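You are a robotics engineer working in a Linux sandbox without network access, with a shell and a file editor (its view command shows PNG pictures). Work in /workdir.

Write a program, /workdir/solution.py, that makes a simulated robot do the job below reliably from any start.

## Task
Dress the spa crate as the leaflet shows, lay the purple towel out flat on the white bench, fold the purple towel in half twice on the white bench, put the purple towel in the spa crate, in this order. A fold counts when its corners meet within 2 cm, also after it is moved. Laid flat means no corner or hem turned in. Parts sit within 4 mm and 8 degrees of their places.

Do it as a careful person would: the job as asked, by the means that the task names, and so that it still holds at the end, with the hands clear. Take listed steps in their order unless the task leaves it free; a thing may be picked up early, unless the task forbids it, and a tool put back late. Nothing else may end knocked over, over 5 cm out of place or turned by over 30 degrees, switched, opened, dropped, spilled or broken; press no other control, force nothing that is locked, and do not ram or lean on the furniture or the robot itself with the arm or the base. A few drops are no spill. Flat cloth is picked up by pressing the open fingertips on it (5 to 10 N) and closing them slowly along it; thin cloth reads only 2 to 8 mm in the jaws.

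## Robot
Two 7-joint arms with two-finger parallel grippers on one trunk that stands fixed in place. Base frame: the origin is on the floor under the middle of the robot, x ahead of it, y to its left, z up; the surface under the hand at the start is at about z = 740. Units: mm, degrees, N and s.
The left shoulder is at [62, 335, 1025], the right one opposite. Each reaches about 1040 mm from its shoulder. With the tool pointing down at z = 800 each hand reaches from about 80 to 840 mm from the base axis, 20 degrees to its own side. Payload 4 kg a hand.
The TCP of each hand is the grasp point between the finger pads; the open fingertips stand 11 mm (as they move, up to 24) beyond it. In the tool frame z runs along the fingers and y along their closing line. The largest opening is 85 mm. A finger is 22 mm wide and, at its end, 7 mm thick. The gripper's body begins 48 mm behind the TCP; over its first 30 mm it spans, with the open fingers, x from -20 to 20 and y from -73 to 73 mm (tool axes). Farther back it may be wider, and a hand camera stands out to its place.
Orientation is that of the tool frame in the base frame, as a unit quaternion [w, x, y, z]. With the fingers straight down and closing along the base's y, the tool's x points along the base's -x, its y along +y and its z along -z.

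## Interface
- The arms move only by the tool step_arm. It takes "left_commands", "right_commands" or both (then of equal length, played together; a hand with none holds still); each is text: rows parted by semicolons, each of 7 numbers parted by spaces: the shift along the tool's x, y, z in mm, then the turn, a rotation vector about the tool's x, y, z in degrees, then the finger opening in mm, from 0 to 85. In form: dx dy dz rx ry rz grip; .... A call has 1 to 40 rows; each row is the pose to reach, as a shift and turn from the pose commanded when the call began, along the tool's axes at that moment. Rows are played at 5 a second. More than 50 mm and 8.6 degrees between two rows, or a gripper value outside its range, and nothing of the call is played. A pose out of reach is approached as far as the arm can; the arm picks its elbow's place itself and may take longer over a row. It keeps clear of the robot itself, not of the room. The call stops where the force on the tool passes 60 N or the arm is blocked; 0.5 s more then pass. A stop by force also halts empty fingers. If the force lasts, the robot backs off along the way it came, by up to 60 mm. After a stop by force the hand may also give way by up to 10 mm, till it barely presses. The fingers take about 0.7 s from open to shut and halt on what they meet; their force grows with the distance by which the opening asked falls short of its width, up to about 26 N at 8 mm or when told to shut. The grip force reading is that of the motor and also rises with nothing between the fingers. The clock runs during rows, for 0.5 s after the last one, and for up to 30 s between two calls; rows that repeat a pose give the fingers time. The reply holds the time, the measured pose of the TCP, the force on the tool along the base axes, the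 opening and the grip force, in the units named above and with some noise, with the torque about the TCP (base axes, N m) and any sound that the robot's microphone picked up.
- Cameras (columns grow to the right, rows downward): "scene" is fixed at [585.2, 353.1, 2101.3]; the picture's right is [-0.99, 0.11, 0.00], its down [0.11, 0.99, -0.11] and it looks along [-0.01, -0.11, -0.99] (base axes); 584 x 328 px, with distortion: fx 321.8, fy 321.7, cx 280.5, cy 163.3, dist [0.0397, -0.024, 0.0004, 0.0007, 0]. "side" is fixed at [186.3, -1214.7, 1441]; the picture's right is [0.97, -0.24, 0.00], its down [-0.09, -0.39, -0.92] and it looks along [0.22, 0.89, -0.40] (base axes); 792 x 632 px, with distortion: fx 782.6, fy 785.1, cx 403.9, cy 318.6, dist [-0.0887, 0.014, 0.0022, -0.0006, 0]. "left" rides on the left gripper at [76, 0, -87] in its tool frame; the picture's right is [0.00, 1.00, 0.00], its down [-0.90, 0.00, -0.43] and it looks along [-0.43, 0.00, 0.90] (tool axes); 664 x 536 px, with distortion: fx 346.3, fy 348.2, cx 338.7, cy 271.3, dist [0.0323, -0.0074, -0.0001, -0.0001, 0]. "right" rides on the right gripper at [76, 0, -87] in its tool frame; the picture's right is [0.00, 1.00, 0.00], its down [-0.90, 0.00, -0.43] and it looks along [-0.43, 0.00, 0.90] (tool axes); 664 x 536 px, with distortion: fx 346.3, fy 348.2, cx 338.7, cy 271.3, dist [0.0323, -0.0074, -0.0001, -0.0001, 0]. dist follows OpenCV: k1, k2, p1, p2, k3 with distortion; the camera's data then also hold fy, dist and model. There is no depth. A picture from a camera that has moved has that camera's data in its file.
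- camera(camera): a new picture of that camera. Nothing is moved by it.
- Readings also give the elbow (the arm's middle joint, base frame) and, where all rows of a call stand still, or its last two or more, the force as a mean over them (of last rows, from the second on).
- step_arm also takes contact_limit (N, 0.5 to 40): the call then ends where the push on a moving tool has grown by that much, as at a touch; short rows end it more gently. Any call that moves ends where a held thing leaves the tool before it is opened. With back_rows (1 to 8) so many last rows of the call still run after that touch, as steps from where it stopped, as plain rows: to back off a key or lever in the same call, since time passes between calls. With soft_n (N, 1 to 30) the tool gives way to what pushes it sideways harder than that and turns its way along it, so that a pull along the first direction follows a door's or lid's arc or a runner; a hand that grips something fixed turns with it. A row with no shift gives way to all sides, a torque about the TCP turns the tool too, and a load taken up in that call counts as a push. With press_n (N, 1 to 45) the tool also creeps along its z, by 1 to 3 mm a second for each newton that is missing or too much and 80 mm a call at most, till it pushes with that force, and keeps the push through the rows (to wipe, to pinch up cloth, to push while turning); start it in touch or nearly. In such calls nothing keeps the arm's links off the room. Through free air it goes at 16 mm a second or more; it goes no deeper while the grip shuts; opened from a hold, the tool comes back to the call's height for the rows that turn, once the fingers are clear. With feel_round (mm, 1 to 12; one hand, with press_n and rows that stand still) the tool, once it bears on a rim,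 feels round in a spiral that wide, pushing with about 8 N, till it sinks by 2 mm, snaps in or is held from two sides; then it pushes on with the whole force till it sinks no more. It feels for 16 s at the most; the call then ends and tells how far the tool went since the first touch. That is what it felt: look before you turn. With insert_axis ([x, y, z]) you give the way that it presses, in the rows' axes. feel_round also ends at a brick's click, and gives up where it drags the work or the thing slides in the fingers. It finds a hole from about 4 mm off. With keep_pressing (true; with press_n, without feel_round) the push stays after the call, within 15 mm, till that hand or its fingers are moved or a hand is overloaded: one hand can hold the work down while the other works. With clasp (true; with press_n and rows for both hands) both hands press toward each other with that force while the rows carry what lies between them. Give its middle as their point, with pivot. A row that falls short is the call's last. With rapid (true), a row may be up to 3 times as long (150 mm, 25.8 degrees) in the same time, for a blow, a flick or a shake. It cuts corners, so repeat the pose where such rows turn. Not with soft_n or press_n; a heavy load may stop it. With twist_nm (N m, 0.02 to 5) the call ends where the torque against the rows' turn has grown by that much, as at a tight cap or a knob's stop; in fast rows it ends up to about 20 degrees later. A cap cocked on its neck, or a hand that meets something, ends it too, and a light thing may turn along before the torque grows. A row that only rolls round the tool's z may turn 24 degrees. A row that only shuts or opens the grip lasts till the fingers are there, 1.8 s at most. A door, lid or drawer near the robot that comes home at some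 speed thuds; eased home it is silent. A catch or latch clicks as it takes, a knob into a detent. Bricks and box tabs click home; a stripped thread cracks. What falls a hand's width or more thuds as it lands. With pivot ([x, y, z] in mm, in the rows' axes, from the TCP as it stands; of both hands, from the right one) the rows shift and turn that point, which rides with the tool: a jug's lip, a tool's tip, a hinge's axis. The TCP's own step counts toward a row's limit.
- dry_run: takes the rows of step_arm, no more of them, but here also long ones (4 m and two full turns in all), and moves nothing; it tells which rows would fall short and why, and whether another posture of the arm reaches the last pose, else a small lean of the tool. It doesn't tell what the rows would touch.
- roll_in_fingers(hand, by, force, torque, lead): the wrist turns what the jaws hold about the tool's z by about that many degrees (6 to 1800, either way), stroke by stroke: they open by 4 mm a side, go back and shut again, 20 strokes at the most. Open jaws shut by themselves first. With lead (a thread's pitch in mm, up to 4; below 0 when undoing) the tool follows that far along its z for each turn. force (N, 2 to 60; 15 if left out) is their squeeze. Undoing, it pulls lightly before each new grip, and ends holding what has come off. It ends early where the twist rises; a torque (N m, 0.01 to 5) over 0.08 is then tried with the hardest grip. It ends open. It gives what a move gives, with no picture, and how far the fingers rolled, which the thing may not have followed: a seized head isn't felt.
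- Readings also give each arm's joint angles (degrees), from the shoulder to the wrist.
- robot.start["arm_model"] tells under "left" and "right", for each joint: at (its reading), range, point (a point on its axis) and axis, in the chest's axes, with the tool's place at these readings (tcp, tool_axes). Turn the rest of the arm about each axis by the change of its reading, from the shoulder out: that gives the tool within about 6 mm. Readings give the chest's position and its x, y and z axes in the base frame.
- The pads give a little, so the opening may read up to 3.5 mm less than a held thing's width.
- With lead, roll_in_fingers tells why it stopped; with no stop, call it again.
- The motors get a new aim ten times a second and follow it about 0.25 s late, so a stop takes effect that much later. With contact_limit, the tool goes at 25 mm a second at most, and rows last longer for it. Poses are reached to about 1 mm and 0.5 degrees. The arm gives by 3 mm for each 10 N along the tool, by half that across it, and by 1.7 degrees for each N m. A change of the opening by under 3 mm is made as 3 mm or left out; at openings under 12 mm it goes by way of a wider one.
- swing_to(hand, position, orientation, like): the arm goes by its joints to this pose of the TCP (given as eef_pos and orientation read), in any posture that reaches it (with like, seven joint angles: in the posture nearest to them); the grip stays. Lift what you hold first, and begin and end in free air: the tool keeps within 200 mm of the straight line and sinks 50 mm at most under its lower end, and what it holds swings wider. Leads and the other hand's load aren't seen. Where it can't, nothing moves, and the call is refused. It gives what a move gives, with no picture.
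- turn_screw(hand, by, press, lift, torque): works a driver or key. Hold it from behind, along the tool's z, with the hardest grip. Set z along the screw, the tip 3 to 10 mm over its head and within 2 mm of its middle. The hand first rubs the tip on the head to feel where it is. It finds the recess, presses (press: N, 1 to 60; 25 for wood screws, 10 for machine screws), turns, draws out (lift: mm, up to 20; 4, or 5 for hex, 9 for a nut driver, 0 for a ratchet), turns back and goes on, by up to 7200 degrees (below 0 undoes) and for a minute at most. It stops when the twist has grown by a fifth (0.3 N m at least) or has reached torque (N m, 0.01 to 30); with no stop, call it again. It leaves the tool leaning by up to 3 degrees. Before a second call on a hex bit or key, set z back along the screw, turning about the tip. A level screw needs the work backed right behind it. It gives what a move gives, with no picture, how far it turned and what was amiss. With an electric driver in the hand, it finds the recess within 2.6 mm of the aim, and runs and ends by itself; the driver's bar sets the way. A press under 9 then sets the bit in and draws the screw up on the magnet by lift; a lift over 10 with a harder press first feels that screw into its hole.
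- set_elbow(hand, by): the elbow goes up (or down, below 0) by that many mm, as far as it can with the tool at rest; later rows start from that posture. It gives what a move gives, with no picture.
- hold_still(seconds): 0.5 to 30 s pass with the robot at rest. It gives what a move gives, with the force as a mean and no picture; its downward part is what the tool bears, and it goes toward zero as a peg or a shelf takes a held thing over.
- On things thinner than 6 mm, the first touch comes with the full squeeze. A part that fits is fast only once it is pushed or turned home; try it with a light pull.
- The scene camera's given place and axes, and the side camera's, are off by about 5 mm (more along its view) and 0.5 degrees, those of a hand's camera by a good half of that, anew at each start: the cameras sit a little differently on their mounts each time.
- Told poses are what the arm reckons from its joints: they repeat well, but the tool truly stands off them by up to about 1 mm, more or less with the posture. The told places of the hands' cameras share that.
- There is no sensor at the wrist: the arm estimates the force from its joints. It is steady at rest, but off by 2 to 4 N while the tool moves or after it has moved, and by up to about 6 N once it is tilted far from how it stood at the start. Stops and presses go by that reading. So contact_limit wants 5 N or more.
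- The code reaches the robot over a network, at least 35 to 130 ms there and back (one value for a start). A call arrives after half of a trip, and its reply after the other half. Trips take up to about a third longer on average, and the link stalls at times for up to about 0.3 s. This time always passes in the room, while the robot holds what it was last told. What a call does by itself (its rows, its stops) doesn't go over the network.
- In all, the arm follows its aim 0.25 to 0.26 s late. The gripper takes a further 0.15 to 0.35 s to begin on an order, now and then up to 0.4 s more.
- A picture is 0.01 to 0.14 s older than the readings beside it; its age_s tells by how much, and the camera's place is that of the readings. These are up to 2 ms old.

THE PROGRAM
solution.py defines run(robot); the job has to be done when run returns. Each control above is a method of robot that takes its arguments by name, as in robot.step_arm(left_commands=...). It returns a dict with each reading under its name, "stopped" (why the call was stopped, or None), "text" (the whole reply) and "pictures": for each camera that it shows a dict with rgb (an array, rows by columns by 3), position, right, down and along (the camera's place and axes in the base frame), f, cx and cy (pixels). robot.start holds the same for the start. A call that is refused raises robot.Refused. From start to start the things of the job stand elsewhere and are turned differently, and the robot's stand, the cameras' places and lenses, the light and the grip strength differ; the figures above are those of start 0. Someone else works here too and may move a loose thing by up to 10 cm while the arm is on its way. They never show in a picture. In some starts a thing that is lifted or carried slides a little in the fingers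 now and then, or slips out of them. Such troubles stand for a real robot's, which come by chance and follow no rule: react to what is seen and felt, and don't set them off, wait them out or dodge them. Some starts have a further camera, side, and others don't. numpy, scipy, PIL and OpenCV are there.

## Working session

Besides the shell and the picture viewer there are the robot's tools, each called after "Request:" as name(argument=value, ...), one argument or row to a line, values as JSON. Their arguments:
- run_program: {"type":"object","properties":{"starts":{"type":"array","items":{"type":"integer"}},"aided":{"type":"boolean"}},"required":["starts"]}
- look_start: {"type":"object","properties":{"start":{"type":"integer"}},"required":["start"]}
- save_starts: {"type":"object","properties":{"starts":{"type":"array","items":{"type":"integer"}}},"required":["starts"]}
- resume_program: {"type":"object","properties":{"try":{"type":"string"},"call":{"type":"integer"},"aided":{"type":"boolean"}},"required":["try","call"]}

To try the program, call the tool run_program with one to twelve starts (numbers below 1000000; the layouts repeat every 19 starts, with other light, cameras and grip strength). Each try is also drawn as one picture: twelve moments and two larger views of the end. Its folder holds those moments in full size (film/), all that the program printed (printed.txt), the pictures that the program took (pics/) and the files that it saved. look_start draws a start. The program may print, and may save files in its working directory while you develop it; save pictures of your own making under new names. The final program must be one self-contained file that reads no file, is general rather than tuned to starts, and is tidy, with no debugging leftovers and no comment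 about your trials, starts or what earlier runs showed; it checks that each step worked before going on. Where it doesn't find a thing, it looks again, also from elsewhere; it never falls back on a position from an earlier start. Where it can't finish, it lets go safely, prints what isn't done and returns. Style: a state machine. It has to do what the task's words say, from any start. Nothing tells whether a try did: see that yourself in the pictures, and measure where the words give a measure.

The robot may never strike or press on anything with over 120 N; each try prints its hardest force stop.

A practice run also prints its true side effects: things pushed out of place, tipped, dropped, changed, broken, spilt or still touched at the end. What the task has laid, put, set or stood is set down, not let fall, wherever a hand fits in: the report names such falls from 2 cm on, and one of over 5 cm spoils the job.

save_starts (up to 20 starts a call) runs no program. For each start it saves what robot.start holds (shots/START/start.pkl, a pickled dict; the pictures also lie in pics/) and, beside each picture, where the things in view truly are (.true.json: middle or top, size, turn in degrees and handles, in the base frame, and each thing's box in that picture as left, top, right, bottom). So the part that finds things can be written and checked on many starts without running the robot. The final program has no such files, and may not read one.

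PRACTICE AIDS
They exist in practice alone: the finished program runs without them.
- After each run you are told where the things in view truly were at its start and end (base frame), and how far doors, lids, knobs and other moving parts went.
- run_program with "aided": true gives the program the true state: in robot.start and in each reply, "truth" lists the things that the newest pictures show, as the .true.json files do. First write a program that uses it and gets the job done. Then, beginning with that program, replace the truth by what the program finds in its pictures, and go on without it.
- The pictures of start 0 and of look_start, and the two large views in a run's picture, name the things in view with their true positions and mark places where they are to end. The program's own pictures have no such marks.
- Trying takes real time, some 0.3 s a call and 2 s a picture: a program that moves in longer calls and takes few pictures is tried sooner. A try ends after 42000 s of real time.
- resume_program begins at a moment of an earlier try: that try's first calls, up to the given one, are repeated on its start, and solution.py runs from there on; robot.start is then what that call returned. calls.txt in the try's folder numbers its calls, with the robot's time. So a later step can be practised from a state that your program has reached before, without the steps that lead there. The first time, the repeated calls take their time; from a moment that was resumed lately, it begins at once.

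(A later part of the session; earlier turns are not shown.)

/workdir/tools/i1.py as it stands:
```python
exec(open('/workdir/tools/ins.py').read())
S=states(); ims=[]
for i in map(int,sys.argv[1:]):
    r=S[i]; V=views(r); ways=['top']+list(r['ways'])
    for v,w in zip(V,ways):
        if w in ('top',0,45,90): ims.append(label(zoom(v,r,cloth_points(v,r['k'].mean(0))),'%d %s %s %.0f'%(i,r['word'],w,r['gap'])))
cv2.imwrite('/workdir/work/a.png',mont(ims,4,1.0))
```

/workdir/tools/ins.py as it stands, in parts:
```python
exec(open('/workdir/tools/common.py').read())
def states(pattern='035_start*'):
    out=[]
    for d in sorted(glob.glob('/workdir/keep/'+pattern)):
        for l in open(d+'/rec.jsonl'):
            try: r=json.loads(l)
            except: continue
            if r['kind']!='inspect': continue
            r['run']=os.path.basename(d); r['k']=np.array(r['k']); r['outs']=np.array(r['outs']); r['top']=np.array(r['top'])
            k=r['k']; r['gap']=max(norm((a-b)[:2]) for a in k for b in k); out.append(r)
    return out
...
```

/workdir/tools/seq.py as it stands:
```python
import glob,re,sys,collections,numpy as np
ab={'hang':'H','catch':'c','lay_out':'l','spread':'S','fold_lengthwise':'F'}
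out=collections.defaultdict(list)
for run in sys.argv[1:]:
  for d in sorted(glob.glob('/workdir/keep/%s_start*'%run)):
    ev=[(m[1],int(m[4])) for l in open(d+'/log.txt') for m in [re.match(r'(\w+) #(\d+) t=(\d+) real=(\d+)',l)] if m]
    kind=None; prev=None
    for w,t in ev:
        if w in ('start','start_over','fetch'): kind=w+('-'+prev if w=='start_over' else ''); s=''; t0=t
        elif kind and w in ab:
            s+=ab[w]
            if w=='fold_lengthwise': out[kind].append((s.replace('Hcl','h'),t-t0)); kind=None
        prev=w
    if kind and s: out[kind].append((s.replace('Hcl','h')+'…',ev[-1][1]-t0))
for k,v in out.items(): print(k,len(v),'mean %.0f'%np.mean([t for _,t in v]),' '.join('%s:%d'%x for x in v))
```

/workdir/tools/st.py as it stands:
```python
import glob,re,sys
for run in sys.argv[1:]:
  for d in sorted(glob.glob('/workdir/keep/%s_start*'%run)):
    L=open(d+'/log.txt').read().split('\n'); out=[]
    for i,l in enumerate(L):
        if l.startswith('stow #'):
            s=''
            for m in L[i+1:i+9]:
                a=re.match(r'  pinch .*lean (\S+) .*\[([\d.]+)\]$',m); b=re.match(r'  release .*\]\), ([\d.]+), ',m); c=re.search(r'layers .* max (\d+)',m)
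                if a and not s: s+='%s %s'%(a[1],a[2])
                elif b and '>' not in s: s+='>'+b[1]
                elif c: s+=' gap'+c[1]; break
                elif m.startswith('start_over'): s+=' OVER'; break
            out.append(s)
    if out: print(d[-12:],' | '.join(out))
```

Request:
run_program(
  starts=[440,441,442,443,444,445,446,447,448,449,450,451],
  aided=true,
)

```text
start 440: the program ran to its end; ended at 1515 s after 657 calls; force stops 0; side effects: none; picture: runs/036_start440/film.png
truly, at the start (base frame, mm): spa crate middle [651.0, 79.0, 758.0], turned 90.0 degrees; citrus lotion bottle middle [755.0, -160.0, 795.0], turned 143.0 degrees; bath salts jar middle [494.0, -299.0, 763.0], turned 7.0 degrees; guest soap middle [390.0, 45.0, 774.0], turned -88.0 degrees; red votive candle middle [712.0, -283.0, 765.0], turned 96.0 degrees; yellow clip bow middle [446.0, -121.0, 761.0], turned -153.0 degrees; purple towel middle [633.0, 405.0, 759.0], its own corners [[519.0, 386.0, 745.0], [604.0, 336.0, 744.0], [734.0, 266.0, 743.0], [549.0, 428.0, 800.0]], 29% lying open; white bench top [588.0, 190.0, 740.0], turned -90.0 degrees; spa crate top [651.0, 109.0, 745.0], turned 90.0 degrees; spa goods board middle [492.0, -172.0, 753.0], turned -80.0 degrees
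truly, at the end (base frame, mm): spa crate middle [651.0, 78.0, 758.0], turned 90.0 degrees; citrus lotion bottle middle [755.0, -160.0, 795.0], turned 143.0 degrees; bath salts jar middle [494.0, -299.0, 763.0], turned 7.0 degrees; guest soap middle [390.0, 45.0, 774.0], turned -88.0 degrees; red votive candle middle [712.0, -283.0, 765.0], turned 96.0 degrees; yellow clip bow middle [446.0, -121.0, 761.0], turned -153.0 degrees; purple towel middle [644.0, 92.0, 757.0], its own corners [[547.0, 165.0, 758.0], [558.0, 166.0, 766.0], [556.0, 168.0, 748.0], [546.0, 162.0, 751.0]], 26% lying open; white bench top [588.0, 190.0, 740.0], turned -90.0 degrees; spa crate top [651.0, 109.0, 745.0], turned 90.0 degrees; tulle frill middle [339.0, -638.0, 971.0]; fern gift bag back handle middle [317.0, -650.0, 1009.0], turned -90.0 degrees; fern gift bag front handle middle [271.0, -655.0, 1003.0], turned -88.0 degrees; bottle cap middle [294.0, -616.0, 914.0], turned -83.0 degrees; tulle frill middle [337.0, -670.0, 975.0]; spa crate leaflet middle [902.0, 210.0, 873.0], turned -90.0 degrees; fern gift bow middle [253.0, -659.0, 986.0], turned -88.0 degrees

start 441: the program ran to its end; ended at 1113 s after 517 calls; force stops 0; side effects: none; picture: runs/036_start441/film.png
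truly, at the start (base frame, mm): spa crate middle [501.0, 67.0, 758.0], turned -89.0 degrees; citrus lotion bottle middle [596.0, -131.0, 803.0], turned 123.0 degrees; bath salts jar middle [412.0, -246.0, 774.0], turned 99.0 degrees; guest soap middle [803.0, -233.0, 774.0], turned -106.0 degrees; red votive candle middle [790.0, -160.0, 760.0], turned 89.0 degrees; yellow clip bow middle [766.0, -312.0, 753.0], turned 151.0 degrees; purple towel middle [608.0, 366.0, 762.0], its own corners [[510.0, 312.0, 746.0], [622.0, 290.0, 743.0], [737.0, 286.0, 746.0], [544.0, 382.0, 783.0]], 27% lying open; white bench top [588.0, 190.0, 740.0], turned -90.0 degrees; spa crate top [501.0, 37.0, 745.0], turned -89.0 degrees; tulle frill middle [339.0, -638.0, 971.0]; tulle frill middle [337.0, -670.0, 975.0]; lilac gift bag back handle middle [545.0, -727.0, 1002.0], turned -91.0 degrees; lilac gift bag front handle middle [510.0, -736.0, 997.0], turned -89.0 degrees; fern gift bag back handle middle [317.0, -650.0, 1009.0], turned -90.0 degrees; peony gift bag back handle middle [472.0, -755.0, 1022.0], turned -92.0 degrees; lilac gift bow middle [492.0, -754.0, 1000.0], turned -89.0 degrees
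truly, at the end (base frame, mm): spa crate middle [501.0, 67.0, 758.0], turned -89.0 degrees; citrus lotion bottle middle [596.0, -131.0, 803.0], turned 123.0 degrees; bath salts jar middle [412.0, -246.0, 774.0], turned 99.0 degrees; guest soap middle [803.0, -233.0, 774.0], turned -106.0 degrees; red votive candle middle [790.0, -160.0, 760.0], turned 89.0 degrees; yellow clip bow middle [766.0, -312.0, 753.0], turned 151.0 degrees; purple towel middle [500.0, 54.0, 757.0], its own corners [[595.0, -16.0, 758.0], [588.0, -16.0, 764.0], [599.0, -9.0, 748.0], [594.0, -16.0, 752.0]], 27% lying open; white bench top [588.0, 190.0, 740.0], turned -90.0 degrees; spa crate top [501.0, 37.0, 745.0], turned -89.0 degrees; spa goods board middle [638.0, -187.0, 753.0], turned -91.0 degrees; tulle frill middle [339.0, -638.0, 971.0]; fern gift bag back handle middle [317.0, -650.0, 1009.0], turned -90.0 degrees; fern gift bag front handle middle [271.0, -655.0, 1003.0], turned -88.0 degrees; bottle cap middle [294.0, -616.0, 914.0], turned -83.0 degrees; tulle frill middle [337.0, -670.0, 975.0]; fern gift bow middle [253.0, -659.0, 986.0], turned -88.0 degrees

start 442: the program ran to its end; ended at 1361 s after 572 calls; force stops 0; side effects: none; picture: runs/036_start442/film.png
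truly, at the start (base frame, mm): spa crate middle [538.0, 99.0, 758.0], turned -170.0 degrees; citrus lotion bottle middle [817.0, -119.0, 795.0], turned -86.0 degrees; bath salts jar middle [507.0, -303.0, 774.0], turned -117.0 degrees; guest soap middle [748.0, -211.0, 753.0], turned 119.0 degrees; red votive candle middle [599.0, -242.0, 773.0], turned 50.0 degrees; yellow clip bow middle [410.0, -170.0, 753.0], turned -28.0 degrees; purple towel middle [524.0, 422.0, 761.0], its own corners [[434.0, 364.0, 745.0], [543.0, 347.0, 746.0], [653.0, 344.0, 746.0], [454.0, 388.0, 809.0]], 27% lying open; white bench top [588.0, 190.0, 740.0], turned -90.0 degrees; spa crate top [508.0, 94.0, 745.0], turned -170.0 degrees; tulle frill middle [339.0, -638.0, 971.0]; tulle frill middle [338.0, -669.0, 975.0]; lilac gift bag back handle middle [545.0, -727.0, 1002.0], turned -91.0 degrees; lilac gift bag front handle middle [510.0, -736.0, 997.0], turned -89.0 degrees; fern gift bag back handle middle [317.0, -650.0, 1009.0], turned -90.0 degrees; peony gift bag back handle middle [472.0, -755.0, 1022.0], turned -92.0 degrees; lilac gift bow middle [492.0, -754.0, 1000.0], turned -89.0 degrees
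truly, at the end (base frame, mm): spa crate middle [538.0, 99.0, 758.0], turned -170.0 degrees; citrus lotion bottle middle [817.0, -119.0, 795.0], turned -86.0 degrees; bath salts jar middle [507.0, -303.0, 774.0], turned -117.0 degrees; guest soap middle [748.0, -211.0, 753.0], turned 119.0 degrees; red votive candle middle [599.0, -242.0, 773.0], turned 50.0 degrees; yellow clip bow middle [410.0, -170.0, 753.0], turned -28.0 degrees; purple towel middle [533.0, 510.0, 752.0], its own corners [[597.0, 612.0, 749.0], [595.0, 604.0, 743.0], [591.0, 612.0, 762.0], [583.0, 623.0, 759.0]], 26% lying open; white bench top [588.0, 190.0, 740.0], turned -90.0 degrees; spa crate top [508.0, 94.0, 745.0], turned -170.0 degrees; tulle frill middle [339.0, -638.0, 971.0]; fern gift bag back handle middle [317.0, -650.0, 1009.0], turned -90.0 degrees; fern gift bag front handle middle [271.0, -655.0, 1003.0], turned -88.0 degrees; bottle cap middle [294.0, -616.0, 914.0], turned -83.0 degrees; tulle frill middle [338.0, -669.0, 975.0]; fern gift bow middle [253.0, -659.0, 986.0], turned -88.0 degrees; lilac gift bag back handle middle [545.0, -727.0, 1002.0], turned -91.0 degrees

start 443: the program ran to its end; ended at 1141 s after 532 calls; force stops 0; side effects: none; picture: runs/036_start443/film.png
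truly, at the start (base frame, mm): spa crate middle [567.0, 71.0, 758.0], turned 86.0 degrees; citrus lotion bottle middle [577.0, -232.0, 803.0], turned 145.0 degrees; bath salts jar middle [707.0, -215.0, 782.0], turned -74.0 degrees; guest soap middle [717.0, -339.0, 774.0], turned 52.0 degrees; red votive candle middle [496.0, -279.0, 765.0], turned -77.0 degrees; yellow clip bow middle [828.0, -115.0, 753.0], turned 54.0 degrees; purple towel middle [601.0, 453.0, 761.0], its own corners [[499.0, 402.0, 745.0], [607.0, 373.0, 747.0], [726.0, 360.0, 747.0], [523.0, 429.0, 789.0]], 28% lying open; white bench top [588.0, 190.0, 740.0], turned -90.0 degrees; spa crate top [570.0, 102.0, 745.0], turned 86.0 degrees; tulle frill middle [339.0, -638.0, 971.0]; peony gift bag back handle middle [472.0, -755.0, 1022.0], turned -92.0 degrees; fern gift bag back handle middle [317.0, -650.0, 1009.0], turned -90.0 degrees; lilac gift bag back handle middle [545.0, -727.0, 1002.0], turned -91.0 degrees; lilac gift bag front handle middle [510.0, -736.0, 997.0], turned -89.0 degrees; tulle frill middle [337.0, -670.0, 975.0]; lilac gift bow middle [492.0, -754.0, 1000.0], turned -89.0 degrees
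truly, at the end (base frame, mm): spa crate middle [567.0, 71.0, 758.0], turned 86.0 degrees; citrus lotion bottle middle [577.0, -232.0, 803.0], turned 145.0 degrees; bath salts jar middle [707.0, -215.0, 782.0], turned -74.0 degrees; guest soap middle [717.0, -339.0, 774.0], turned 52.0 degrees; red votive candle middle [496.0, -279.0, 765.0], turned -77.0 degrees; yellow clip bow middle [828.0, -115.0, 753.0], turned 54.0 degrees; purple towel middle [501.0, 515.0, 753.0], its own corners [[565.0, 616.0, 745.0], [560.0, 615.0, 750.0], [561.0, 621.0, 760.0], [554.0, 539.0, 782.0]], 26% lying open; white bench top [588.0, 190.0, 740.0], turned -90.0 degrees; spa crate top [570.0, 102.0, 745.0], turned 86.0 degrees; tulle frill middle [339.0, -638.0, 971.0]; fern gift bag back handle middle [317.0, -650.0, 1009.0], turned -90.0 degrees; fern gift bag front handle middle [271.0, -655.0, 1003.0], turned -88.0 degrees; bottle cap middle [294.0, -616.0, 914.0], turned -83.0 degrees; tulle frill middle [337.0, -670.0, 975.0]; fern gift bow middle [253.0, -659.0, 986.0], turned -88.0 degrees; lilac gift bag back handle middle [545.0, -727.0, 1002.0], turned -91.0 degrees

start 444: the program ran to its end; ended at 1340 s after 605 calls; force stops 0; side effects: none; picture: runs/036_start444/film.png
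truly, at the start (base frame, mm): spa crate middle [532.0, 115.0, 758.0], turned 174.0 degrees; citrus lotion bottle middle [837.0, -261.0, 795.0], turned 25.0 degrees; bath salts jar middle [485.0, -171.0, 782.0], turned 45.0 degrees; guest soap middle [596.0, -172.0, 782.0], turned 60.0 degrees; red votive candle middle [521.0, -319.0, 760.0], turned 6.0 degrees; yellow clip bow middle [399.0, -246.0, 757.0], turned -130.0 degrees; purple towel middle [641.0, 438.0, 761.0], its own corners [[529.0, 401.0, 746.0], [618.0, 361.0, 745.0], [731.0, 317.0, 744.0], [563.0, 440.0, 800.0]], 27% lying open; white bench top [588.0, 190.0, 740.0], turned -90.0 degrees; spa crate top [501.0, 118.0, 745.0], turned 174.0 degrees; spa goods board middle [541.0, -202.0, 753.0], turned -84.0 degrees
truly, at the end (base frame, mm): spa crate middle [532.0, 115.0, 758.0], turned 174.0 degrees; citrus lotion bottle middle [837.0, -261.0, 795.0], turned 25.0 degrees; bath salts jar middle [485.0, -171.0, 782.0], turned 45.0 degrees; guest soap middle [596.0, -172.0, 782.0], turned 60.0 degrees; red votive candle middle [521.0, -319.0, 760.0], turned 6.0 degrees; yellow clip bow middle [399.0, -246.0, 757.0], turned -130.0 degrees; purple towel middle [521.0, 110.0, 758.0], its own corners [[429.0, 36.0, 759.0], [431.0, 37.0, 766.0], [434.0, 37.0, 748.0], [437.0, 30.0, 754.0]], 26% lying open; white bench top [588.0, 190.0, 740.0], turned -90.0 degrees; spa crate top [501.0, 118.0, 745.0], turned 174.0 degrees; tulle frill middle [339.0, -638.0, 971.0]; spa goods board middle [541.0, -202.0, 753.0], turned -84.0 degrees; fern gift bag back handle middle [317.0, -650.0, 1009.0], turned -90.0 degrees; fern gift bag front handle middle [271.0, -655.0, 1003.0], turned -88.0 degrees; bottle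 cap middle [294.0, -616.0, 914.0], turned -83.0 degrees; tulle frill middle [337.0, -670.0, 975.0]; fern gift bow middle [253.0, -659.0, 986.0], turned -88.0 degrees

start 445: the program ran to its end; ended at 1314 s after 584 calls; force stops 0; side effects: none; picture: runs/036_start445/film.png
truly, at the start (base frame, mm): spa crate middle [499.0, 97.0, 758.0], turned -168.0 degrees; citrus lotion bottle middle [772.0, -220.0, 795.0], turned -117.0 degrees; bath salts jar middle [371.0, -160.0, 774.0], turned -128.0 degrees; guest soap middle [643.0, -95.0, 774.0], turned -12.0 degrees; red votive candle middle [587.0, -321.0, 760.0], turned -7.0 degrees; yellow clip bow middle [669.0, -173.0, 761.0], turned 85.0 degrees; purple towel middle [621.0, 445.0, 760.0], its own corners [[511.0, 452.0, 743.0], [581.0, 376.0, 747.0], [682.0, 304.0, 743.0], [550.0, 483.0, 803.0]], 26% lying open; white bench top [588.0, 190.0, 740.0], turned -90.0 degrees; spa crate top [469.0, 91.0, 745.0], turned -168.0 degrees; spa goods board middle [583.0, -204.0, 753.0], turned -99.0 degrees
truly, at the end (base frame, mm): spa crate middle [499.0, 97.0, 758.0], turned -168.0 degrees; citrus lotion bottle middle [772.0, -220.0, 795.0], turned -117.0 degrees; bath salts jar middle [371.0, -160.0, 774.0], turned -128.0 degrees; guest soap middle [643.0, -95.0, 774.0], turned -12.0 degrees; red votive candle middle [587.0, -321.0, 760.0], turned -7.0 degrees; yellow clip bow middle [669.0, -173.0, 761.0], turned 85.0 degrees; purple towel middle [477.0, 87.0, 759.0], its own corners [[427.0, -11.0, 749.0], [425.0, -12.0, 758.0], [435.0, -12.0, 766.0], [426.0, -13.0, 779.0]], 25% lying open; white bench top [588.0, 190.0, 740.0], turned -90.0 degrees; spa crate top [469.0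, 91.0, 745.0], turned -168.0 degrees; spa goods board middle [583.0, -204.0, 753.0], turned -99.0 degrees; tulle frill middle [339.0, -638.0, 971.0]; fern gift bag back handle middle [317.0, -650.0, 1009.0], turned -90.0 degrees; fern gift bag front handle middle [271.0, -655.0, 1003.0], turned -88.0 degrees; tulle frill middle [338.0, -669.0, 975.0]; fern gift bow middle [253.0, -659.0, 986.0], turned -88.0 degrees; lilac gift bag back handle middle [545.0, -727.0, 1002.0], turned -91.0 degrees

start 446: the program ran to its end; ended at 1015 s after 452 calls; force stops 0; side effects: none; picture: runs/036_start446/film.png
truly, at the start (base frame, mm): spa crate middle [583.0, 104.0, 758.0], turned -162.0 degrees; citrus lotion bottle middle [582.0, -335.0, 795.0], turned 45.0 degrees; bath salts jar middle [307.0, -133.0, 774.0], turned 136.0 degrees; guest soap middle [487.0, -143.0, 782.0], turned 59.0 degrees; red votive candle middle [796.0, -135.0, 765.0], turned 148.0 degrees; yellow clip bow middle [658.0, -160.0, 761.0], turned -77.0 degrees; purple towel middle [612.0, 439.0, 762.0], its own corners [[518.0, 379.0, 745.0], [625.0, 362.0, 745.0], [746.0, 364.0, 743.0], [544.0, 397.0, 800.0]], 26% lying open; white bench top [588.0, 190.0, 740.0], turned -90.0 degrees; spa crate top [554.0, 95.0, 745.0], turned -162.0 degrees; spa goods board middle [588.0, -163.0, 753.0], turned -91.0 degrees
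truly, at the end (base frame, mm): spa crate middle [583.0, 104.0, 758.0], turned -162.0 degrees; citrus lotion bottle middle [582.0, -335.0, 795.0], turned 45.0 degrees; bath salts jar middle [307.0, -133.0, 774.0], turned 136.0 degrees; guest soap middle [487.0, -143.0, 782.0], turned 59.0 degrees; red votive candle middle [796.0, -135.0, 765.0], turned 148.0 degrees; yellow clip bow middle [658.0, -160.0, 761.0], turned -77.0 degrees; purple towel middle [562.0, 98.0, 757.0], its own corners [[520.0, -11.0, 760.0], [523.0, -9.0, 766.0], [527.0, -19.0, 751.0], [529.0, -11.0, 755.0]], 27% lying open; white bench top [588.0, 190.0, 740.0], turned -90.0 degrees; spa crate top [554.0, 95.0, 745.0], turned -162.0 degrees; spa goods board middle [588.0, -163.0, 753.0], turned -91.0 degrees; tulle frill middle [339.0, -638.0, 971.0]; fern gift bag back handle middle [317.0, -650.0, 1009.0], turned -90.0 degrees; fern gift bag front handle middle [271.0, -655.0, 1003.0], turned -88.0 degrees; bottle cap middle [294.0, -616.0, 914.0], turned -83.0 degrees; tulle frill middle [337.0, -670.0, 975.0]; fern gift bow middle [253.0, -659.0, 986.0], turned -88.0 degrees

start 447: the program ran to its end; ended at 1333 s after 602 calls; force stops 0; side effects: none; picture: runs/036_start447/film.png
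truly, at the start (base frame, mm): spa crate middle [634.0, 65.0, 758.0], turned 102.0 degrees; citrus lotion bottle middle [414.0, -167.0, 795.0], turned 102.0 degrees; bath salts jar middle [584.0, -155.0, 782.0], turned -16.0 degrees; guest soap middle [489.0, -275.0, 774.0], turned 145.0 degrees; red votive candle middle [805.0, -183.0, 765.0], turned 175.0 degrees; yellow clip bow middle [671.0, -267.0, 758.0], turned 91.0 degrees; purple towel middle [620.0, 432.0, 762.0], its own corners [[528.0, 359.0, 746.0], [640.0, 362.0, 745.0], [761.0, 372.0, 746.0], [538.0, 406.0, 779.0]], 28% lying open; white bench top [588.0, 190.0, 740.0], turned -90.0 degrees; spa crate top [627.0, 95.0, 745.0], turned 102.0 degrees; tulle frill middle [339.0, -638.0, 971.0]; tulle frill middle [338.0, -669.0, 975.0]; fern gift bag back handle middle [317.0, -650.0, 1009.0], turned -90.0 degrees; lilac gift bag back handle middle [545.0, -727.0, 1002.0], turned -91.0 degrees; lilac gift bag front handle middle [510.0, -736.0, 997.0], turned -89.0 degrees; peony gift bag back handle middle [472.0, -755.0, 1022.0], turned -92.0 degrees; lilac gift bow middle [492.0, -754.0, 1000.0], turned -89.0 degrees
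truly, at the end (base frame, mm): spa crate middle [634.0, 65.0, 758.0], turned 102.0 degrees; citrus lotion bottle middle [414.0, -167.0, 795.0], turned 102.0 degrees; bath salts jar middle [584.0, -155.0, 782.0], turned -16.0 degrees; guest soap middle [489.0, -275.0, 774.0], turned 145.0 degrees; red votive candle middle [805.0, -183.0, 765.0], turned 175.0 degrees; yellow clip bow middle [671.0, -267.0, 758.0], turned 91.0 degrees; purple towel middle [454.0, 475.0, 752.0], its own corners [[523.0, 560.0, 765.0], [513.0, 572.0, 758.0], [530.0, 560.0, 755.0], [532.0, 566.0, 750.0]], 27% lying open; white bench top [588.0, 190.0, 740.0], turned -90.0 degrees; spa crate top [627.0, 95.0, 745.0], turned 102.0 degrees; tulle frill middle [339.0, -638.0, 971.0]; fern gift bag back handle middle [317.0, -650.0, 1009.0], turned -90.0 degrees; fern gift bag front handle middle [271.0, -655.0, 1003.0], turned -88.0 degrees; bottle cap middle [294.0, -616.0, 914.0], turned -83.0 degrees; tulle frill middle [338.0, -669.0, 975.0]; fern gift bow middle [253.0, -659.0, 986.0], turned -88.0 degrees; lilac gift bag back handle middle [545.0, -727.0, 1002.0], turned -91.0 degrees

start 448: the program ran to its end; ended at 1322 s after 571 calls; force stops 0; side effects: none; picture: runs/036_start448/film.png
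truly, at the start (base frame, mm): spa crate middle [596.0, 105.0, 758.0], turned -180.0 degrees; citrus lotion bottle middle [809.0, -254.0, 795.0], turned -109.0 degrees; bath salts jar middle [656.0, -223.0, 782.0], turned -93.0 degrees; guest soap middle [506.0, -350.0, 774.0], turned 148.0 degrees; red votive candle middle [557.0, -243.0, 773.0], turned -154.0 degrees; yellow clip bow middle [588.0, -139.0, 761.0], turned -178.0 degrees; purple towel middle [640.0, 449.0, 762.0], its own corners [[521.0, 425.0, 746.0], [608.0, 371.0, 747.0], [755.0, 327.0, 747.0], [558.0, 469.0, 798.0]], 26% lying open; white bench top [588.0, 190.0, 740.0], turned -90.0 degrees; spa crate top [566.0, 105.0, 745.0], turned -180.0 degrees; spa goods board middle [578.0, -179.0, 753.0], turned -93.0 degrees
truly, at the end (base frame, mm): spa crate middle [596.0, 105.0, 758.0], turned -180.0 degrees; citrus lotion bottle middle [809.0, -254.0, 795.0], turned -109.0 degrees; bath salts jar middle [656.0, -223.0, 782.0], turned -93.0 degrees; guest soap middle [506.0, -350.0, 774.0], turned 148.0 degrees; red votive candle middle [557.0, -243.0, 773.0], turned -154.0 degrees; yellow clip bow middle [588.0, -139.0, 761.0], turned -178.0 degrees; purple towel middle [596.0, 525.0, 752.0], its own corners [[669.0, 617.0, 749.0], [674.0, 620.0, 744.0], [668.0, 600.0, 764.0], [667.0, 622.0, 761.0]], 27% lying open; white bench top [588.0, 190.0, 740.0], turned -90.0 degrees; spa crate top [566.0, 105.0, 745.0], turned -180.0 degrees; tulle frill middle [339.0, -638.0, 971.0]; fern gift bag back handle middle [317.0, -650.0, 1009.0], turned -90.0 degrees; fern gift bag front handle middle [271.0, -655.0, 1003.0], turned -88.0 degrees; bottle cap middle [294.0, -616.0, 914.0], turned -83.0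 degrees; tulle frill middle [338.0, -669.0, 975.0]; fern gift bow middle [253.0, -659.0, 986.0], turned -88.0 degrees; lilac gift bag back handle middle [545.0, -727.0, 1002.0], turned -91.0 degrees

start 449: the program ran to its end; ended at 1605 s after 707 calls; force stops 0; side effects: none; picture: runs/036_start449/film.png
truly, at the start (base frame, mm): spa crate middle [474.0, 116.0, 758.0], turned 59.0 degrees; citrus lotion bottle middle [769.0, -174.0, 795.0], turned 90.0 degrees; bath salts jar middle [677.0, -153.0, 763.0], turned 117.0 degrees; guest soap middle [593.0, -124.0, 782.0], turned 52.0 degrees; red votive candle middle [479.0, -295.0, 769.0], turned -53.0 degrees; yellow clip bow middle [382.0, -235.0, 758.0], turned 96.0 degrees; purple towel middle [629.0, 426.0, 762.0], its own corners [[527.0, 391.0, 743.0], [626.0, 349.0, 743.0], [750.0, 329.0, 748.0], [553.0, 424.0, 796.0]], 27% lying open; white bench top [588.0, 190.0, 740.0], turned -90.0 degrees; spa crate top [490.0, 142.0, 745.0], turned 59.0 degrees; spa goods board middle [504.0, -195.0, 753.0], turned -71.0 degrees
truly, at the end (base frame, mm): spa crate middle [474.0, 116.0, 758.0], turned 59.0 degrees; citrus lotion bottle middle [769.0, -174.0, 795.0], turned 90.0 degrees; bath salts jar middle [677.0, -153.0, 763.0], turned 117.0 degrees; guest soap middle [593.0, -124.0, 782.0], turned 52.0 degrees; red votive candle middle [479.0, -295.0, 769.0], turned -53.0 degrees; yellow clip bow middle [382.0, -235.0, 758.0], turned 96.0 degrees; purple towel middle [536.0, 524.0, 753.0], its own corners [[610.0, 616.0, 744.0], [594.0, 624.0, 743.0], [604.0, 610.0, 760.0], [601.0, 626.0, 756.0]], 26% lying open; white bench top [588.0, 190.0, 740.0], turned -90.0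 degrees; spa crate top [490.0, 142.0, 745.0], turned 59.0 degrees; tulle frill middle [339.0, -638.0, 971.0]; fern gift bag back handle middle [317.0, -650.0, 1009.0], turned -90.0 degrees; fern gift bag front handle middle [271.0, -655.0, 1003.0], turned -88.0 degrees; bottle cap middle [294.0, -616.0, 914.0], turned -83.0 degrees; tulle frill middle [337.0, -670.0, 975.0]; fern gift bow middle [253.0, -659.0, 986.0], turned -88.0 degrees; lilac gift bag back handle middle [545.0, -727.0, 1002.0], turned -91.0 degrees

start 450: the program ran to its end; ended at 1097 s after 475 calls; force stops 0; side effects: none; picture: runs/036_start450/film.png
truly, at the start (base frame, mm): spa crate middle [438.0, 106.0, 758.0], turned 150.0 degrees; citrus lotion bottle middle [676.0, -143.0, 803.0], turned -93.0 degrees; bath salts jar middle [780.0, -297.0, 774.0], turned -167.0 degrees; guest soap middle [429.0, -221.0, 774.0], turned -79.0 degrees; red votive candle middle [583.0, -347.0, 765.0], turned -174.0 degrees; yellow clip bow middle [789.0, -156.0, 753.0], turned -46.0 degrees; purple towel middle [623.0, 454.0, 762.0], its own corners [[538.0, 374.0, 746.0], [651.0, 383.0, 744.0], [772.0, 407.0, 747.0], [551.0, 434.0, 776.0]], 28% lying open; white bench top [588.0, 190.0, 740.0], turned -90.0 degrees; spa crate top [412.0, 122.0, 745.0], turned 150.0 degrees; tulle frill middle [339.0, -638.0, 971.0]; peony gift bag back handle middle [472.0, -755.0, 1022.0], turned -92.0 degrees; fern gift bag back handle middle [317.0, -650.0, 1009.0], turned -90.0 degrees; lilac gift bag back handle middle [545.0, -727.0, 1002.0], turned -91.0 degrees; tulle frill middle [337.0, -670.0, 975.0]; lilac gift bag front handle middle [510.0, -736.0, 997.0], turned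 -89.0 degrees; lilac gift bow middle [492.0, -754.0, 1000.0], turned -89.0 degrees
truly, at the end (base frame, mm): spa crate middle [438.0, 106.0, 758.0], turned 150.0 degrees; citrus lotion bottle middle [676.0, -143.0, 803.0], turned -93.0 degrees; bath salts jar middle [780.0, -297.0, 774.0], turned -167.0 degrees; guest soap middle [429.0, -221.0, 774.0], turned -79.0 degrees; red votive candle middle [583.0, -347.0, 765.0], turned -174.0 degrees; yellow clip bow middle [789.0, -156.0, 753.0], turned -46.0 degrees; purple towel middle [429.0, 97.0, 760.0], its own corners [[316.0, 82.0, 760.0], [321.0, 60.0, 759.0], [330.0, 62.0, 754.0], [322.0, 63.0, 748.0]], 25% lying open; white bench top [588.0, 190.0, 740.0], turned -90.0 degrees; spa crate top [412.0, 122.0, 745.0], turned 150.0 degrees; tulle frill middle [339.0, -638.0, 971.0]; fern gift bag back handle middle [317.0, -650.0, 1009.0], turned -90.0 degrees; fern gift bag front handle middle [271.0, -655.0, 1003.0], turned -88.0 degrees; bottle cap middle [294.0, -616.0, 914.0], turned -83.0 degrees; tulle frill middle [337.0, -670.0, 975.0]; fern gift bow middle [253.0, -659.0, 986.0], turned -88.0 degrees; lilac gift bag back handle middle [545.0, -727.0, 1002.0], turned -91.0 degrees

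start 451: the program ran to its end; ended at 1416 s after 600 calls; force stops 0; side effects: none; picture: runs/036_start451/film.png
truly, at the start (base frame, mm): spa crate middle [576.0, 108.0, 758.0], turned -113.0 degrees; citrus lotion bottle middle [344.0, -47.0, 795.0], turned 90.0 degrees; bath salts jar middle [626.0, -197.0, 782.0], turned -70.0 degrees; guest soap middle [528.0, -132.0, 782.0], turned 77.0 degrees; red votive candle middle [829.0, -180.0, 765.0], turned -45.0 degrees; yellow clip bow middle [418.0, -224.0, 753.0], turned 14.0 degrees; purple towel middle [558.0, 421.0, 761.0], its own corners [[448.0, 383.0, 745.0], [545.0, 341.0, 745.0], [692.0, 325.0, 743.0], [469.0, 436.0, 799.0]], 27% lying open; white bench top [588.0, 190.0, 740.0], turned -90.0 degrees; spa crate top [564.0, 80.0, 745.0], turned -113.0 degrees; spa goods board middle [583.0, -180.0, 753.0], turned -90.0 degrees
truly, at the end (base frame, mm): spa crate middle [576.0, 108.0, 758.0], turned -113.0 degrees; citrus lotion bottle middle [344.0, -47.0, 795.0], turned 90.0 degrees; bath salts jar middle [626.0, -197.0, 782.0], turned -70.0 degrees; guest soap middle [528.0, -132.0, 782.0], turned 77.0 degrees; red votive candle middle [829.0, -180.0, 765.0], turned -45.0 degrees; yellow clip bow middle [418.0, -224.0, 753.0], turned 14.0 degrees; purple towel middle [568.0, 94.0, 759.0], its own corners [[601.0, -2.0, 748.0], [577.0, 13.0, 754.0], [621.0, -7.0, 755.0], [622.0, -3.0, 748.0]], 26% lying open; white bench top [588.0, 190.0, 740.0], turned -90.0 degrees; spa crate top [564.0, 80.0, 745.0], turned -113.0 degrees; spa goods board middle [583.0, -180.0, 753.0], turned -90.0 degrees; tulle frill middle [339.0, -638.0, 971.0]; fern gift bag back handle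 middle [317.0, -650.0, 1009.0], turned -90.0 degrees; fern gift bag front handle middle [271.0, -655.0, 1003.0], turned -88.0 degrees; tulle frill middle [337.0, -670.0, 975.0]; spa crate leaflet middle [880.0, 130.0, 873.0], turned -95.0 degrees; fern gift bow middle [253.0, -659.0, 986.0], turned -88.0 degrees
```

```bash
cd /workdir && cp -r runs/036_start* keep/ && for d in keep/036_start*; do grep -h "GATE\|STATE\|^  [A-Za-z]*Error\|Traceback\|GiveUp\|REFUSED\|LOST" $d/log.txt | awk -v s=${d: -3} '/STATE (bench|pulled)/{st=$5" "$6" "$7" "$8; next} /GATE/{$1=""; print s, $0, "|", st; next} {print s, $0}' | sed 's/np.float64//g' | cut -c1-170; done; python3 tools/st.py 036; python3 tools/seq.py 036
```

```text
440  bench True true 17.3 est [(18.5), (18.6)] proud [10.9 8.7] h 29.3 | 0,0,3 -2,-7,9 2,-17,18 -9,-11,32
440   STATE laid max 18 -30,-31,3 -38,-37,11 -24,-46,16 -36,-32,20
440  pulled True true 20.4 est [(8.5), (8.5)] proud [10.7 2.6] h 23.9 | -33,-33,3 -37,-44,11 -29,-53,16 -40,-38,21
440   LOST at ['line 2109, in lay_out', 'line 2002, in lay', 'line 1961, in carry', 'line 1949, in check_hold'] [0.0, 7.1]
440  bench False true 20.6 est [(16.6), (21.1)] proud [4.9 6.7] h 22.9 | 0,0,3 -5,20,9 1,7,14 -3,12,20
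440   LOST at ['line 2102, in catch'] [5.3, 84.9]
440   LOST at ['line 2102, in catch'] [6.5, 85.2]
440  bench True true 12.6 est [(12.6), (12.6)] proud [11.1 3.6] h 24.6 | 0,0,3 2,-1,9 8,0,15 -4,-4,21
440   STATE laid max 13 -35,-31,3 -24,-34,5 -26,-30,13 -37,-31,21
440  pulled True true 12.6 est [(10.6), (13.2)] proud [12.2 0.5] h 24.0 | -30,-37,3 -20,-43,6 -21,-40,13 -32,-39,21
441  bench False true 17.0 est [(18.5), (19.1)] proud [16.1 3.9] h 24.0 | 0,0,3 -9,7,8 -11,1,18 -17,1,23
441  bench True true 8.9 est [(0.0), (6.0)] proud [0.7 0. ] h 23.1 | 0,0,3 4,-1,8 4,-8,14 4,-2,20
441   STATE laid max 23 -48,-24,5 -31,-29,3 -29,-37,9 -28,-32,14
441  pulled False true 22.8 est [(16.1)] proud [3.6 1.7] h 15.8 | -59,-35,4 -41,-38,3 -39,-45,9 -42,-39,14
441  bench True true 9.1 est [(10.6), (11.7)] proud [ 8.9 -0.3] h 24.1 | 0,0,3 1,1,9 6,1,15 -3,0,20
441   STATE laid max 13 -22,-36,3 -31,-28,7 -30,-28,13 -34,-32,20
441  pulled True true 13.0 est [(7.4), (7.4)] proud [ 8.9 -0.5] h 22.9 | -29,-49,3 -34,-43,7 -33,-42,13 -40,-43,19
442  bench True true 12.1 est [(11.8), (13.4)] proud [8.9 4.9] h 26.1 | 0,0,5 0,5,11 11,-1,18 2,-3,24
442   STATE laid max 15 -26,-49,3 -30,-34,14 -22,-42,18 -35,-44,33
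442  pulled True true 15.2 est [(16.2), (17.2)] proud [13.9 8.7] h 25.3 | -27,-37,3 -29,-30,9 -21,-42,14 -34,-41,23
442   LOST at ['line 2109, in lay_out', 'line 1999, in lay', 'line 1968, in carry'] [2.9, 2.4]
442   LOST at ['line 2109, in lay_out', 'line 1999, in lay', 'line 1968, in carry'] [4.4, 5.3]
442   LOST at ['line 2109, in lay_out', 'line 1999, in lay', 'line 1968, in carry'] [3.3, 3.5]
442   LOST at ['line 2109, in lay_out', 'line 1999, in lay', 'line 1968, in carry'] [3.5, 2.9]
442   LOST at ['line 2109, in lay_out', 'line 1999, in lay', 'line 1968, in carry'] [4.0, 3.5]
442  bench False true 22.5 est [(19.2)] proud [11.1 2.6] h 0.0 | 0,0,3 8,2,9 19,-12,19 8,-4,22
443  bench False true 17.1 est [(19.1)] proud [17.9 8.7] h 0.0 | 0,0,3 0,-5,10 8,-12,18 -9,-10,37
443  bench True true 9.2 est [(7.7), (8.0)] proud [5.6 2.9] h 24.6 | 0,0,3 -6,-7,9 -2,-2,14 -7,-3,20
443   STATE laid max 16 -42,-29,3 -34,-38,8 -27,-34,11 -36,-29,18
443  pulled True true 18.4 est [(10.1), (10.5)] proud [10. -0.7] h 22.6 | -24,-43,3 -23,-53,9 -24,-46,14 -34,-38,18
443  bench False true 82.3 est [(0.0)] proud [49.5 6.9] h 0.0 | 0,0,5 -1,-5,10 5,-4,20 -76,-15,42
444  bench True true 13.2 est [(14.0), (15.4)] proud [13.8 2. ] h 24.1 | 0,0,3 -0,-5,9 2,6,17 -10,3,20
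444   LOST at ['line 2132, in spread', 'line 2508, in pinch', 'line 1934, in pinch'] [48.4, 48.0]
444   LOST at ['line 2132, in spread', 'line 2508, in pinch', 'line 1934, in pinch'] [48.4, 48.0]
444  bench False true 14.3 est [(17.3)] proud [13.9 -2.1] h 33.8 | 0,0,6 -3,-6,11 2,-1,19 -12,3,30
444   LOST at ['line 2132, in spread', 'line 2508, in pinch', 'line 1934, in pinch'] [48.0, 48.0]
444   LOST at ['line 2132, in spread', 'line 2508, in pinch', 'line 1934, in pinch'] [48.0, 48.0]
444  bench True true 11.2 est [(8.7), (10.8)] proud [7.7 2.2] h 24.1 | 0,0,5 2,-6,11 2,5,16 -5,2,22
444   STATE laid max 9 -45,-39,3 -40,-39,7 -38,-32,17 -38,-36,25
444  pulled True true 10.0 est [(0.0), (6.0)] proud [ 7.1 -0.3] h 25.3 | -36,-41,3 -30,-45,9 -35,-37,14 -36,-39,21
445  bench False true 22.4 est [(23.2)] proud [20.8 3. ] h 0.0 | 0,0,3 -3,-4,9 -19,1,16 -22,-3,25
445  bench True true 9.2 est [(10.5), (10.5)] proud [8.2 4.1] h 31.0 | 0,0,3 -4,3,10 3,-3,15 -4,-1,24
445   STATE laid max 23 -29,-33,3 -44,-26,10 -24,-38,9 -30,-37,19
445  pulled False true 21.9 est [(22.1)] proud [8.7 6.1] h 0.0 | -35,-40,3 -50,-36,10 -32,-47,9 -38,-44,20
445  bench True true 16.4 est [(13.0), (13.7)] proud [ 9.8 -2. ] h 26.2 | 0,0,3 -4,-4,9 -3,-11,19 -12,3,22
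445   STATE laid max 9 -40,-44,3 -38,-36,24 -39,-45,37 -39,-40,50
445  pulled False true 10.0 est [(0.0)] proud [1.7 0.2] h 37.2 | -35,-36,4 -35,-34,13 -33,-44,21 -33,-35,34
446  bench False true 22.7 est [(23.4)] proud [13.6 10.4] h 0.0 | 0,0,3 -2,12,6 15,-3,11 2,2,21
446   LOST at ['line 2242, in lay_again', 'line 1961, in carry', 'line 1949, in check_hold'] [0.0, 49.0]
446  bench True true 9.5 est [(9.0), (9.0)] proud [6. 5.1] h 24.4 | 0,0,3 -7,-4,9 -4,5,15 -7,-2,21
446   STATE laid max 13 -11,-29,7 -18,-40,10 -17,-33,16 -17,-41,22
446  pulled True true 10.8 est [(11.1), (11.1)] proud [10.6 1.5] h 27.0 | -26,-38,6 -33,-42,10 -36,-33,15 -37,-37,21
447  bench True true 12.2 est [(9.6), (13.7)] proud [7.1 4.9] h 25.7 | 0,0,4 2,-9,10 11,-4,18 3,-4,23
447   STATE laid max 130 -129,-103,3 -30,-42,3 -19,-33,8 -37,-23,14
447  pulled False true 160.0 est [(16.4)] proud [ 9.2 -1.9] h 15.2 | -158,-139,3 -28,-60,3 -23,-54,9 -33,-41,10
447  bench True true 17.8 est [(17.0), (17.0)] proud [9. 8.] h 27.7 | 0,0,5 -3,-0,11 5,-16,16 -3,-10,27
447   STATE laid max 22 -28,-27,5 -37,-25,9 -21,-41,12 -32,-27,22
447  pulled False true 24.6 est [(20.0)] proud [8.9 2.5] h 0.0 | -35,-35,5 -45,-34,9 -30,-53,12 -40,-38,22
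447   LOST at ['line 2070, in hold_up', 'line 1949, in check_hold'] [0.0, 48.4]
447  bench False true 20.8 est [(22.4)] proud [11. 8.6] h 0.0 | 0,0,10 -6,-1,15 3,-20,18 -7,-8,25
448   LOST at ['line 2065, in hang'] [0.5, 85.2]
448   LOST at ['line 2132, in spread', 'line 2508, in pinch', 'line 1934, in pinch'] [48.0, 47.5]
448   LOST at ['line 2132, in spread', 'line 2508, in pinch', 'line 1934, in pinch'] [48.0, 47.5]
448   LOST at ['line 2109, in lay_out', 'line 1999, in lay', 'line 1961, in carry', 'line 1949, in check_hold'] [0.0, 6.7]
448   LOST at ['line 2102, in catch'] [3.1, 84.7]
448  bench False true 22.0 est [(22.6)] proud [23.6 2.9] h 0.0 | 0,0,4 -4,-5,9 1,-7,21 -21,-3,24
449   LOST at ['line 2132, in spread', 'line 2508, in pinch', 'line 1934, in pinch'] [48.4, 48.0]
449   LOST at ['line 2132, in spread', 'line 2508, in pinch', 'line 1934, in pinch'] [48.4, 48.0]
449  bench True true 7.1 est [(7.1), (7.9)] proud [ 6.8 -0.3] h 24.5 | 0,0,5 -0,-2,11 5,1,17 -2,0,22
449   STATE laid max 5 -29,-35,3 -28,-36,9 -27,-34,14 -31,-32,20
449  pulled True true 8.2 est [(8.8), (8.8)] proud [ 3.6 -3.4] h 22.7 | -31,-43,3 -31,-46,9 -31,-43,14 -36,-40,19
449  bench True true 12.0 est [(14.3), (14.3)] proud [ 7.7 -2.1] h 22.0 | 0,0,3 0,-9,9 6,-8,15 -2,1,18
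449   STATE laid max 23 -10,-39,3 -18,-47,9 -17,-47,15 -31,-32,24
449  pulled False true 22.5 est [(20.1)] proud [14.3 -3.4] h 0.0 | -15,-51,3 -18,-58,9 -20,-59,15 -32,-40,13
449   LOST at ['line 2132, in spread', 'line 2508, in pinch', 'line 1934, in pinch'] [48.4, 48.0]
449   LOST at ['line 2132, in spread', 'line 2508, in pinch', 'line 1934, in pinch'] [48.4, 48.0]
449  bench False true 17.9 est [(17.3), (19.8)] proud [14.9 5. ] h 23.7 | 0,0,3 -7,16,4 2,7,16 -14,11,20
450  bench True true 12.7 est [(14.4), (14.4)] proud [6.1 3.7] h 29.1 | 0,0,3 0,2,12 8,-8,21 3,-3,23
450   STATE laid max 22 -42,-34,3 -39,-32,9 -26,-42,13 -40,-26,16
450   LOST at ['line 2140, in spread', 'line 2002, in lay', 'line 1961, in carry', 'line 1949, in check_hold'] [0.0, 4.0]
450  bench True true 10.4 est [(11.2), (11.2)] proud [ 8.9 -1.1] h 24.4 | 0,0,3 -3,-4,10 3,1,16 -6,5,21
450   STATE laid max 22 -32,-44,3 -35,-49,9 -25,-42,12 -40,-27,15
450  pulled False true 24.4 est [(23.8)] proud [15.2 -2.1] h 0.0 | -27,-51,3 -30,-58,9 -24,-52,14 -40,-36,15
451   LOST at ['line 2109, in lay_out', 'line 1999, in lay', 'line 1961, in carry', 'line 1949, in check_hold'] [0.0, 5.6]
451   LOST at ['line 2061, in hang', 'line 2508, in pinch', 'line 1934, in pinch'] [51.9, 38.4]
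451  bench True true 11.7 est [(13.2), (13.2)] proud [10. 4.9] h 23.9 | 0,0,3 -4,-7,9 3,-10,14 -6,-4,20
451   LOST at ['line 2132, in spread', 'line 2508, in pinch', 'line 1934, in pinch'] [48.4, 48.0]
451   LOST at ['line 2132, in spread', 'line 2508, in pinch', 'line 1934, in pinch'] [48.4, 48.0]
451  bench True true 12.5 est [(12.4), (13.2)] proud [10.1 0.8] h 28.0 | 0,0,3 2,4,9 10,-5,14 -1,1,21
451   STATE laid max 49 -77,-38,9 -49,-35,3 -36,-40,3 -29,-36,13
451  pulled False true 48.3 est [(22.5)] proud [0.9 2.6] h 0.0 | -88,-40,9 -60,-36,3 -41,-43,3 -40,-39,10
036_start440 0/28 13.6>12.1 gap18 | 0/22 13.3>12.4 gap13
036_start441 0/28 13.1>12.0 gap23 | 0/28 12.0>11.6 gap13
036_start442 0/22 11.7>10.8 gap15
036_start443 0/22 13.6>11.9 gap16
036_start444 0/22 11.2>11.2 OVER | 0/22 12.0>11.2 gap9
036_start445 0/22 13.2>12.3 gap23 | 5/28 13.2>12.0 gap9
036_start446 0/28 13.3>12.2 gap13
036_start447 0/28 12.3>10.4 gap130 | 0/28 12.9>10.9 gap22
036_start449 0/22 12.4>11.6 gap5 | 0/22 12.0>11.2 gap23
036_start450 0/22 11.5>10.3 gap22 | 0/22 12.0>11.2 gap22
036_start451 -15/28 10.8>10.8 OVER | 0/22 13.2>12.0 gap49
start 12 mean 673 hSSF:499 hSSF:567 hSSF:560 hSSF:565 hSF:446 hSSF:530 hSF:434 hSF:457 HhhSSShSF:1151 hSSShShSF:1004 hSF:541 hHhSShSSF:1327
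fetch 10 mean 982 hhSSF:1072 hSF:503 hhShhhShhShSF:2096 hhSF:709 hSShSF:947 hSSF:569 HhSShSSF:1090 hSF:446 hhSSShSF:1014 hhShSSSF:1379
start_over-fold_across 6 mean 593 HcHchSSF:950 hSSF:352 hSF:333 hSSShSSF:724 hSF:538 hhSF:663
start_over-stow 2 mean 964 hSSShSSF:655 hSSShhShhSF:1272
start_over-lay_again 1 mean 1595 hhhHchSF:1595
```

```bash
cd /workdir && sed -i "s/^def states(pattern='035_start\*'):/def states(pattern='03[56]_start*'):/" tools/ins.py && python3 -c "
exec(open('/workdir/tools/ins.py').read())
S=states()
print(' '.join('%d:%s%.0f'%(i,r['word'][0]+r['word'][-1],r['gap']) for i,r in enumerate(S) if i>77))"; python3 tools/i1.py 79 95 56 53 46
```

```text
78:bh17 79:pd20 80:bh21 81:bh13 82:pd13 83:bh17 84:bh9 85:pd23 86:bh9 87:pd13 88:bh12 89:pd15 90:bh22 91:bh17 92:bh9 93:pd18 94:bh82 95:bh13 96:bh14 97:bh11 98:pd10 99:bh22 100:bh9 101:pd22 102:bh16 103:pd10 104:bh23 105:bh9 106:pd11 107:bh12 108:pd160 109:bh18 110:pd25 111:bh21 112:bh22 113:bh7 114:pd8 115:bh12 116:pd22 117:bh18 118:bh13 119:bh10 120:pd24 121:bh12 122:bh13 123:pd48
```

```bash
cd /workdir && python3 tools/i1.py 79 93 56 53 46
```

```text
(no output)
```

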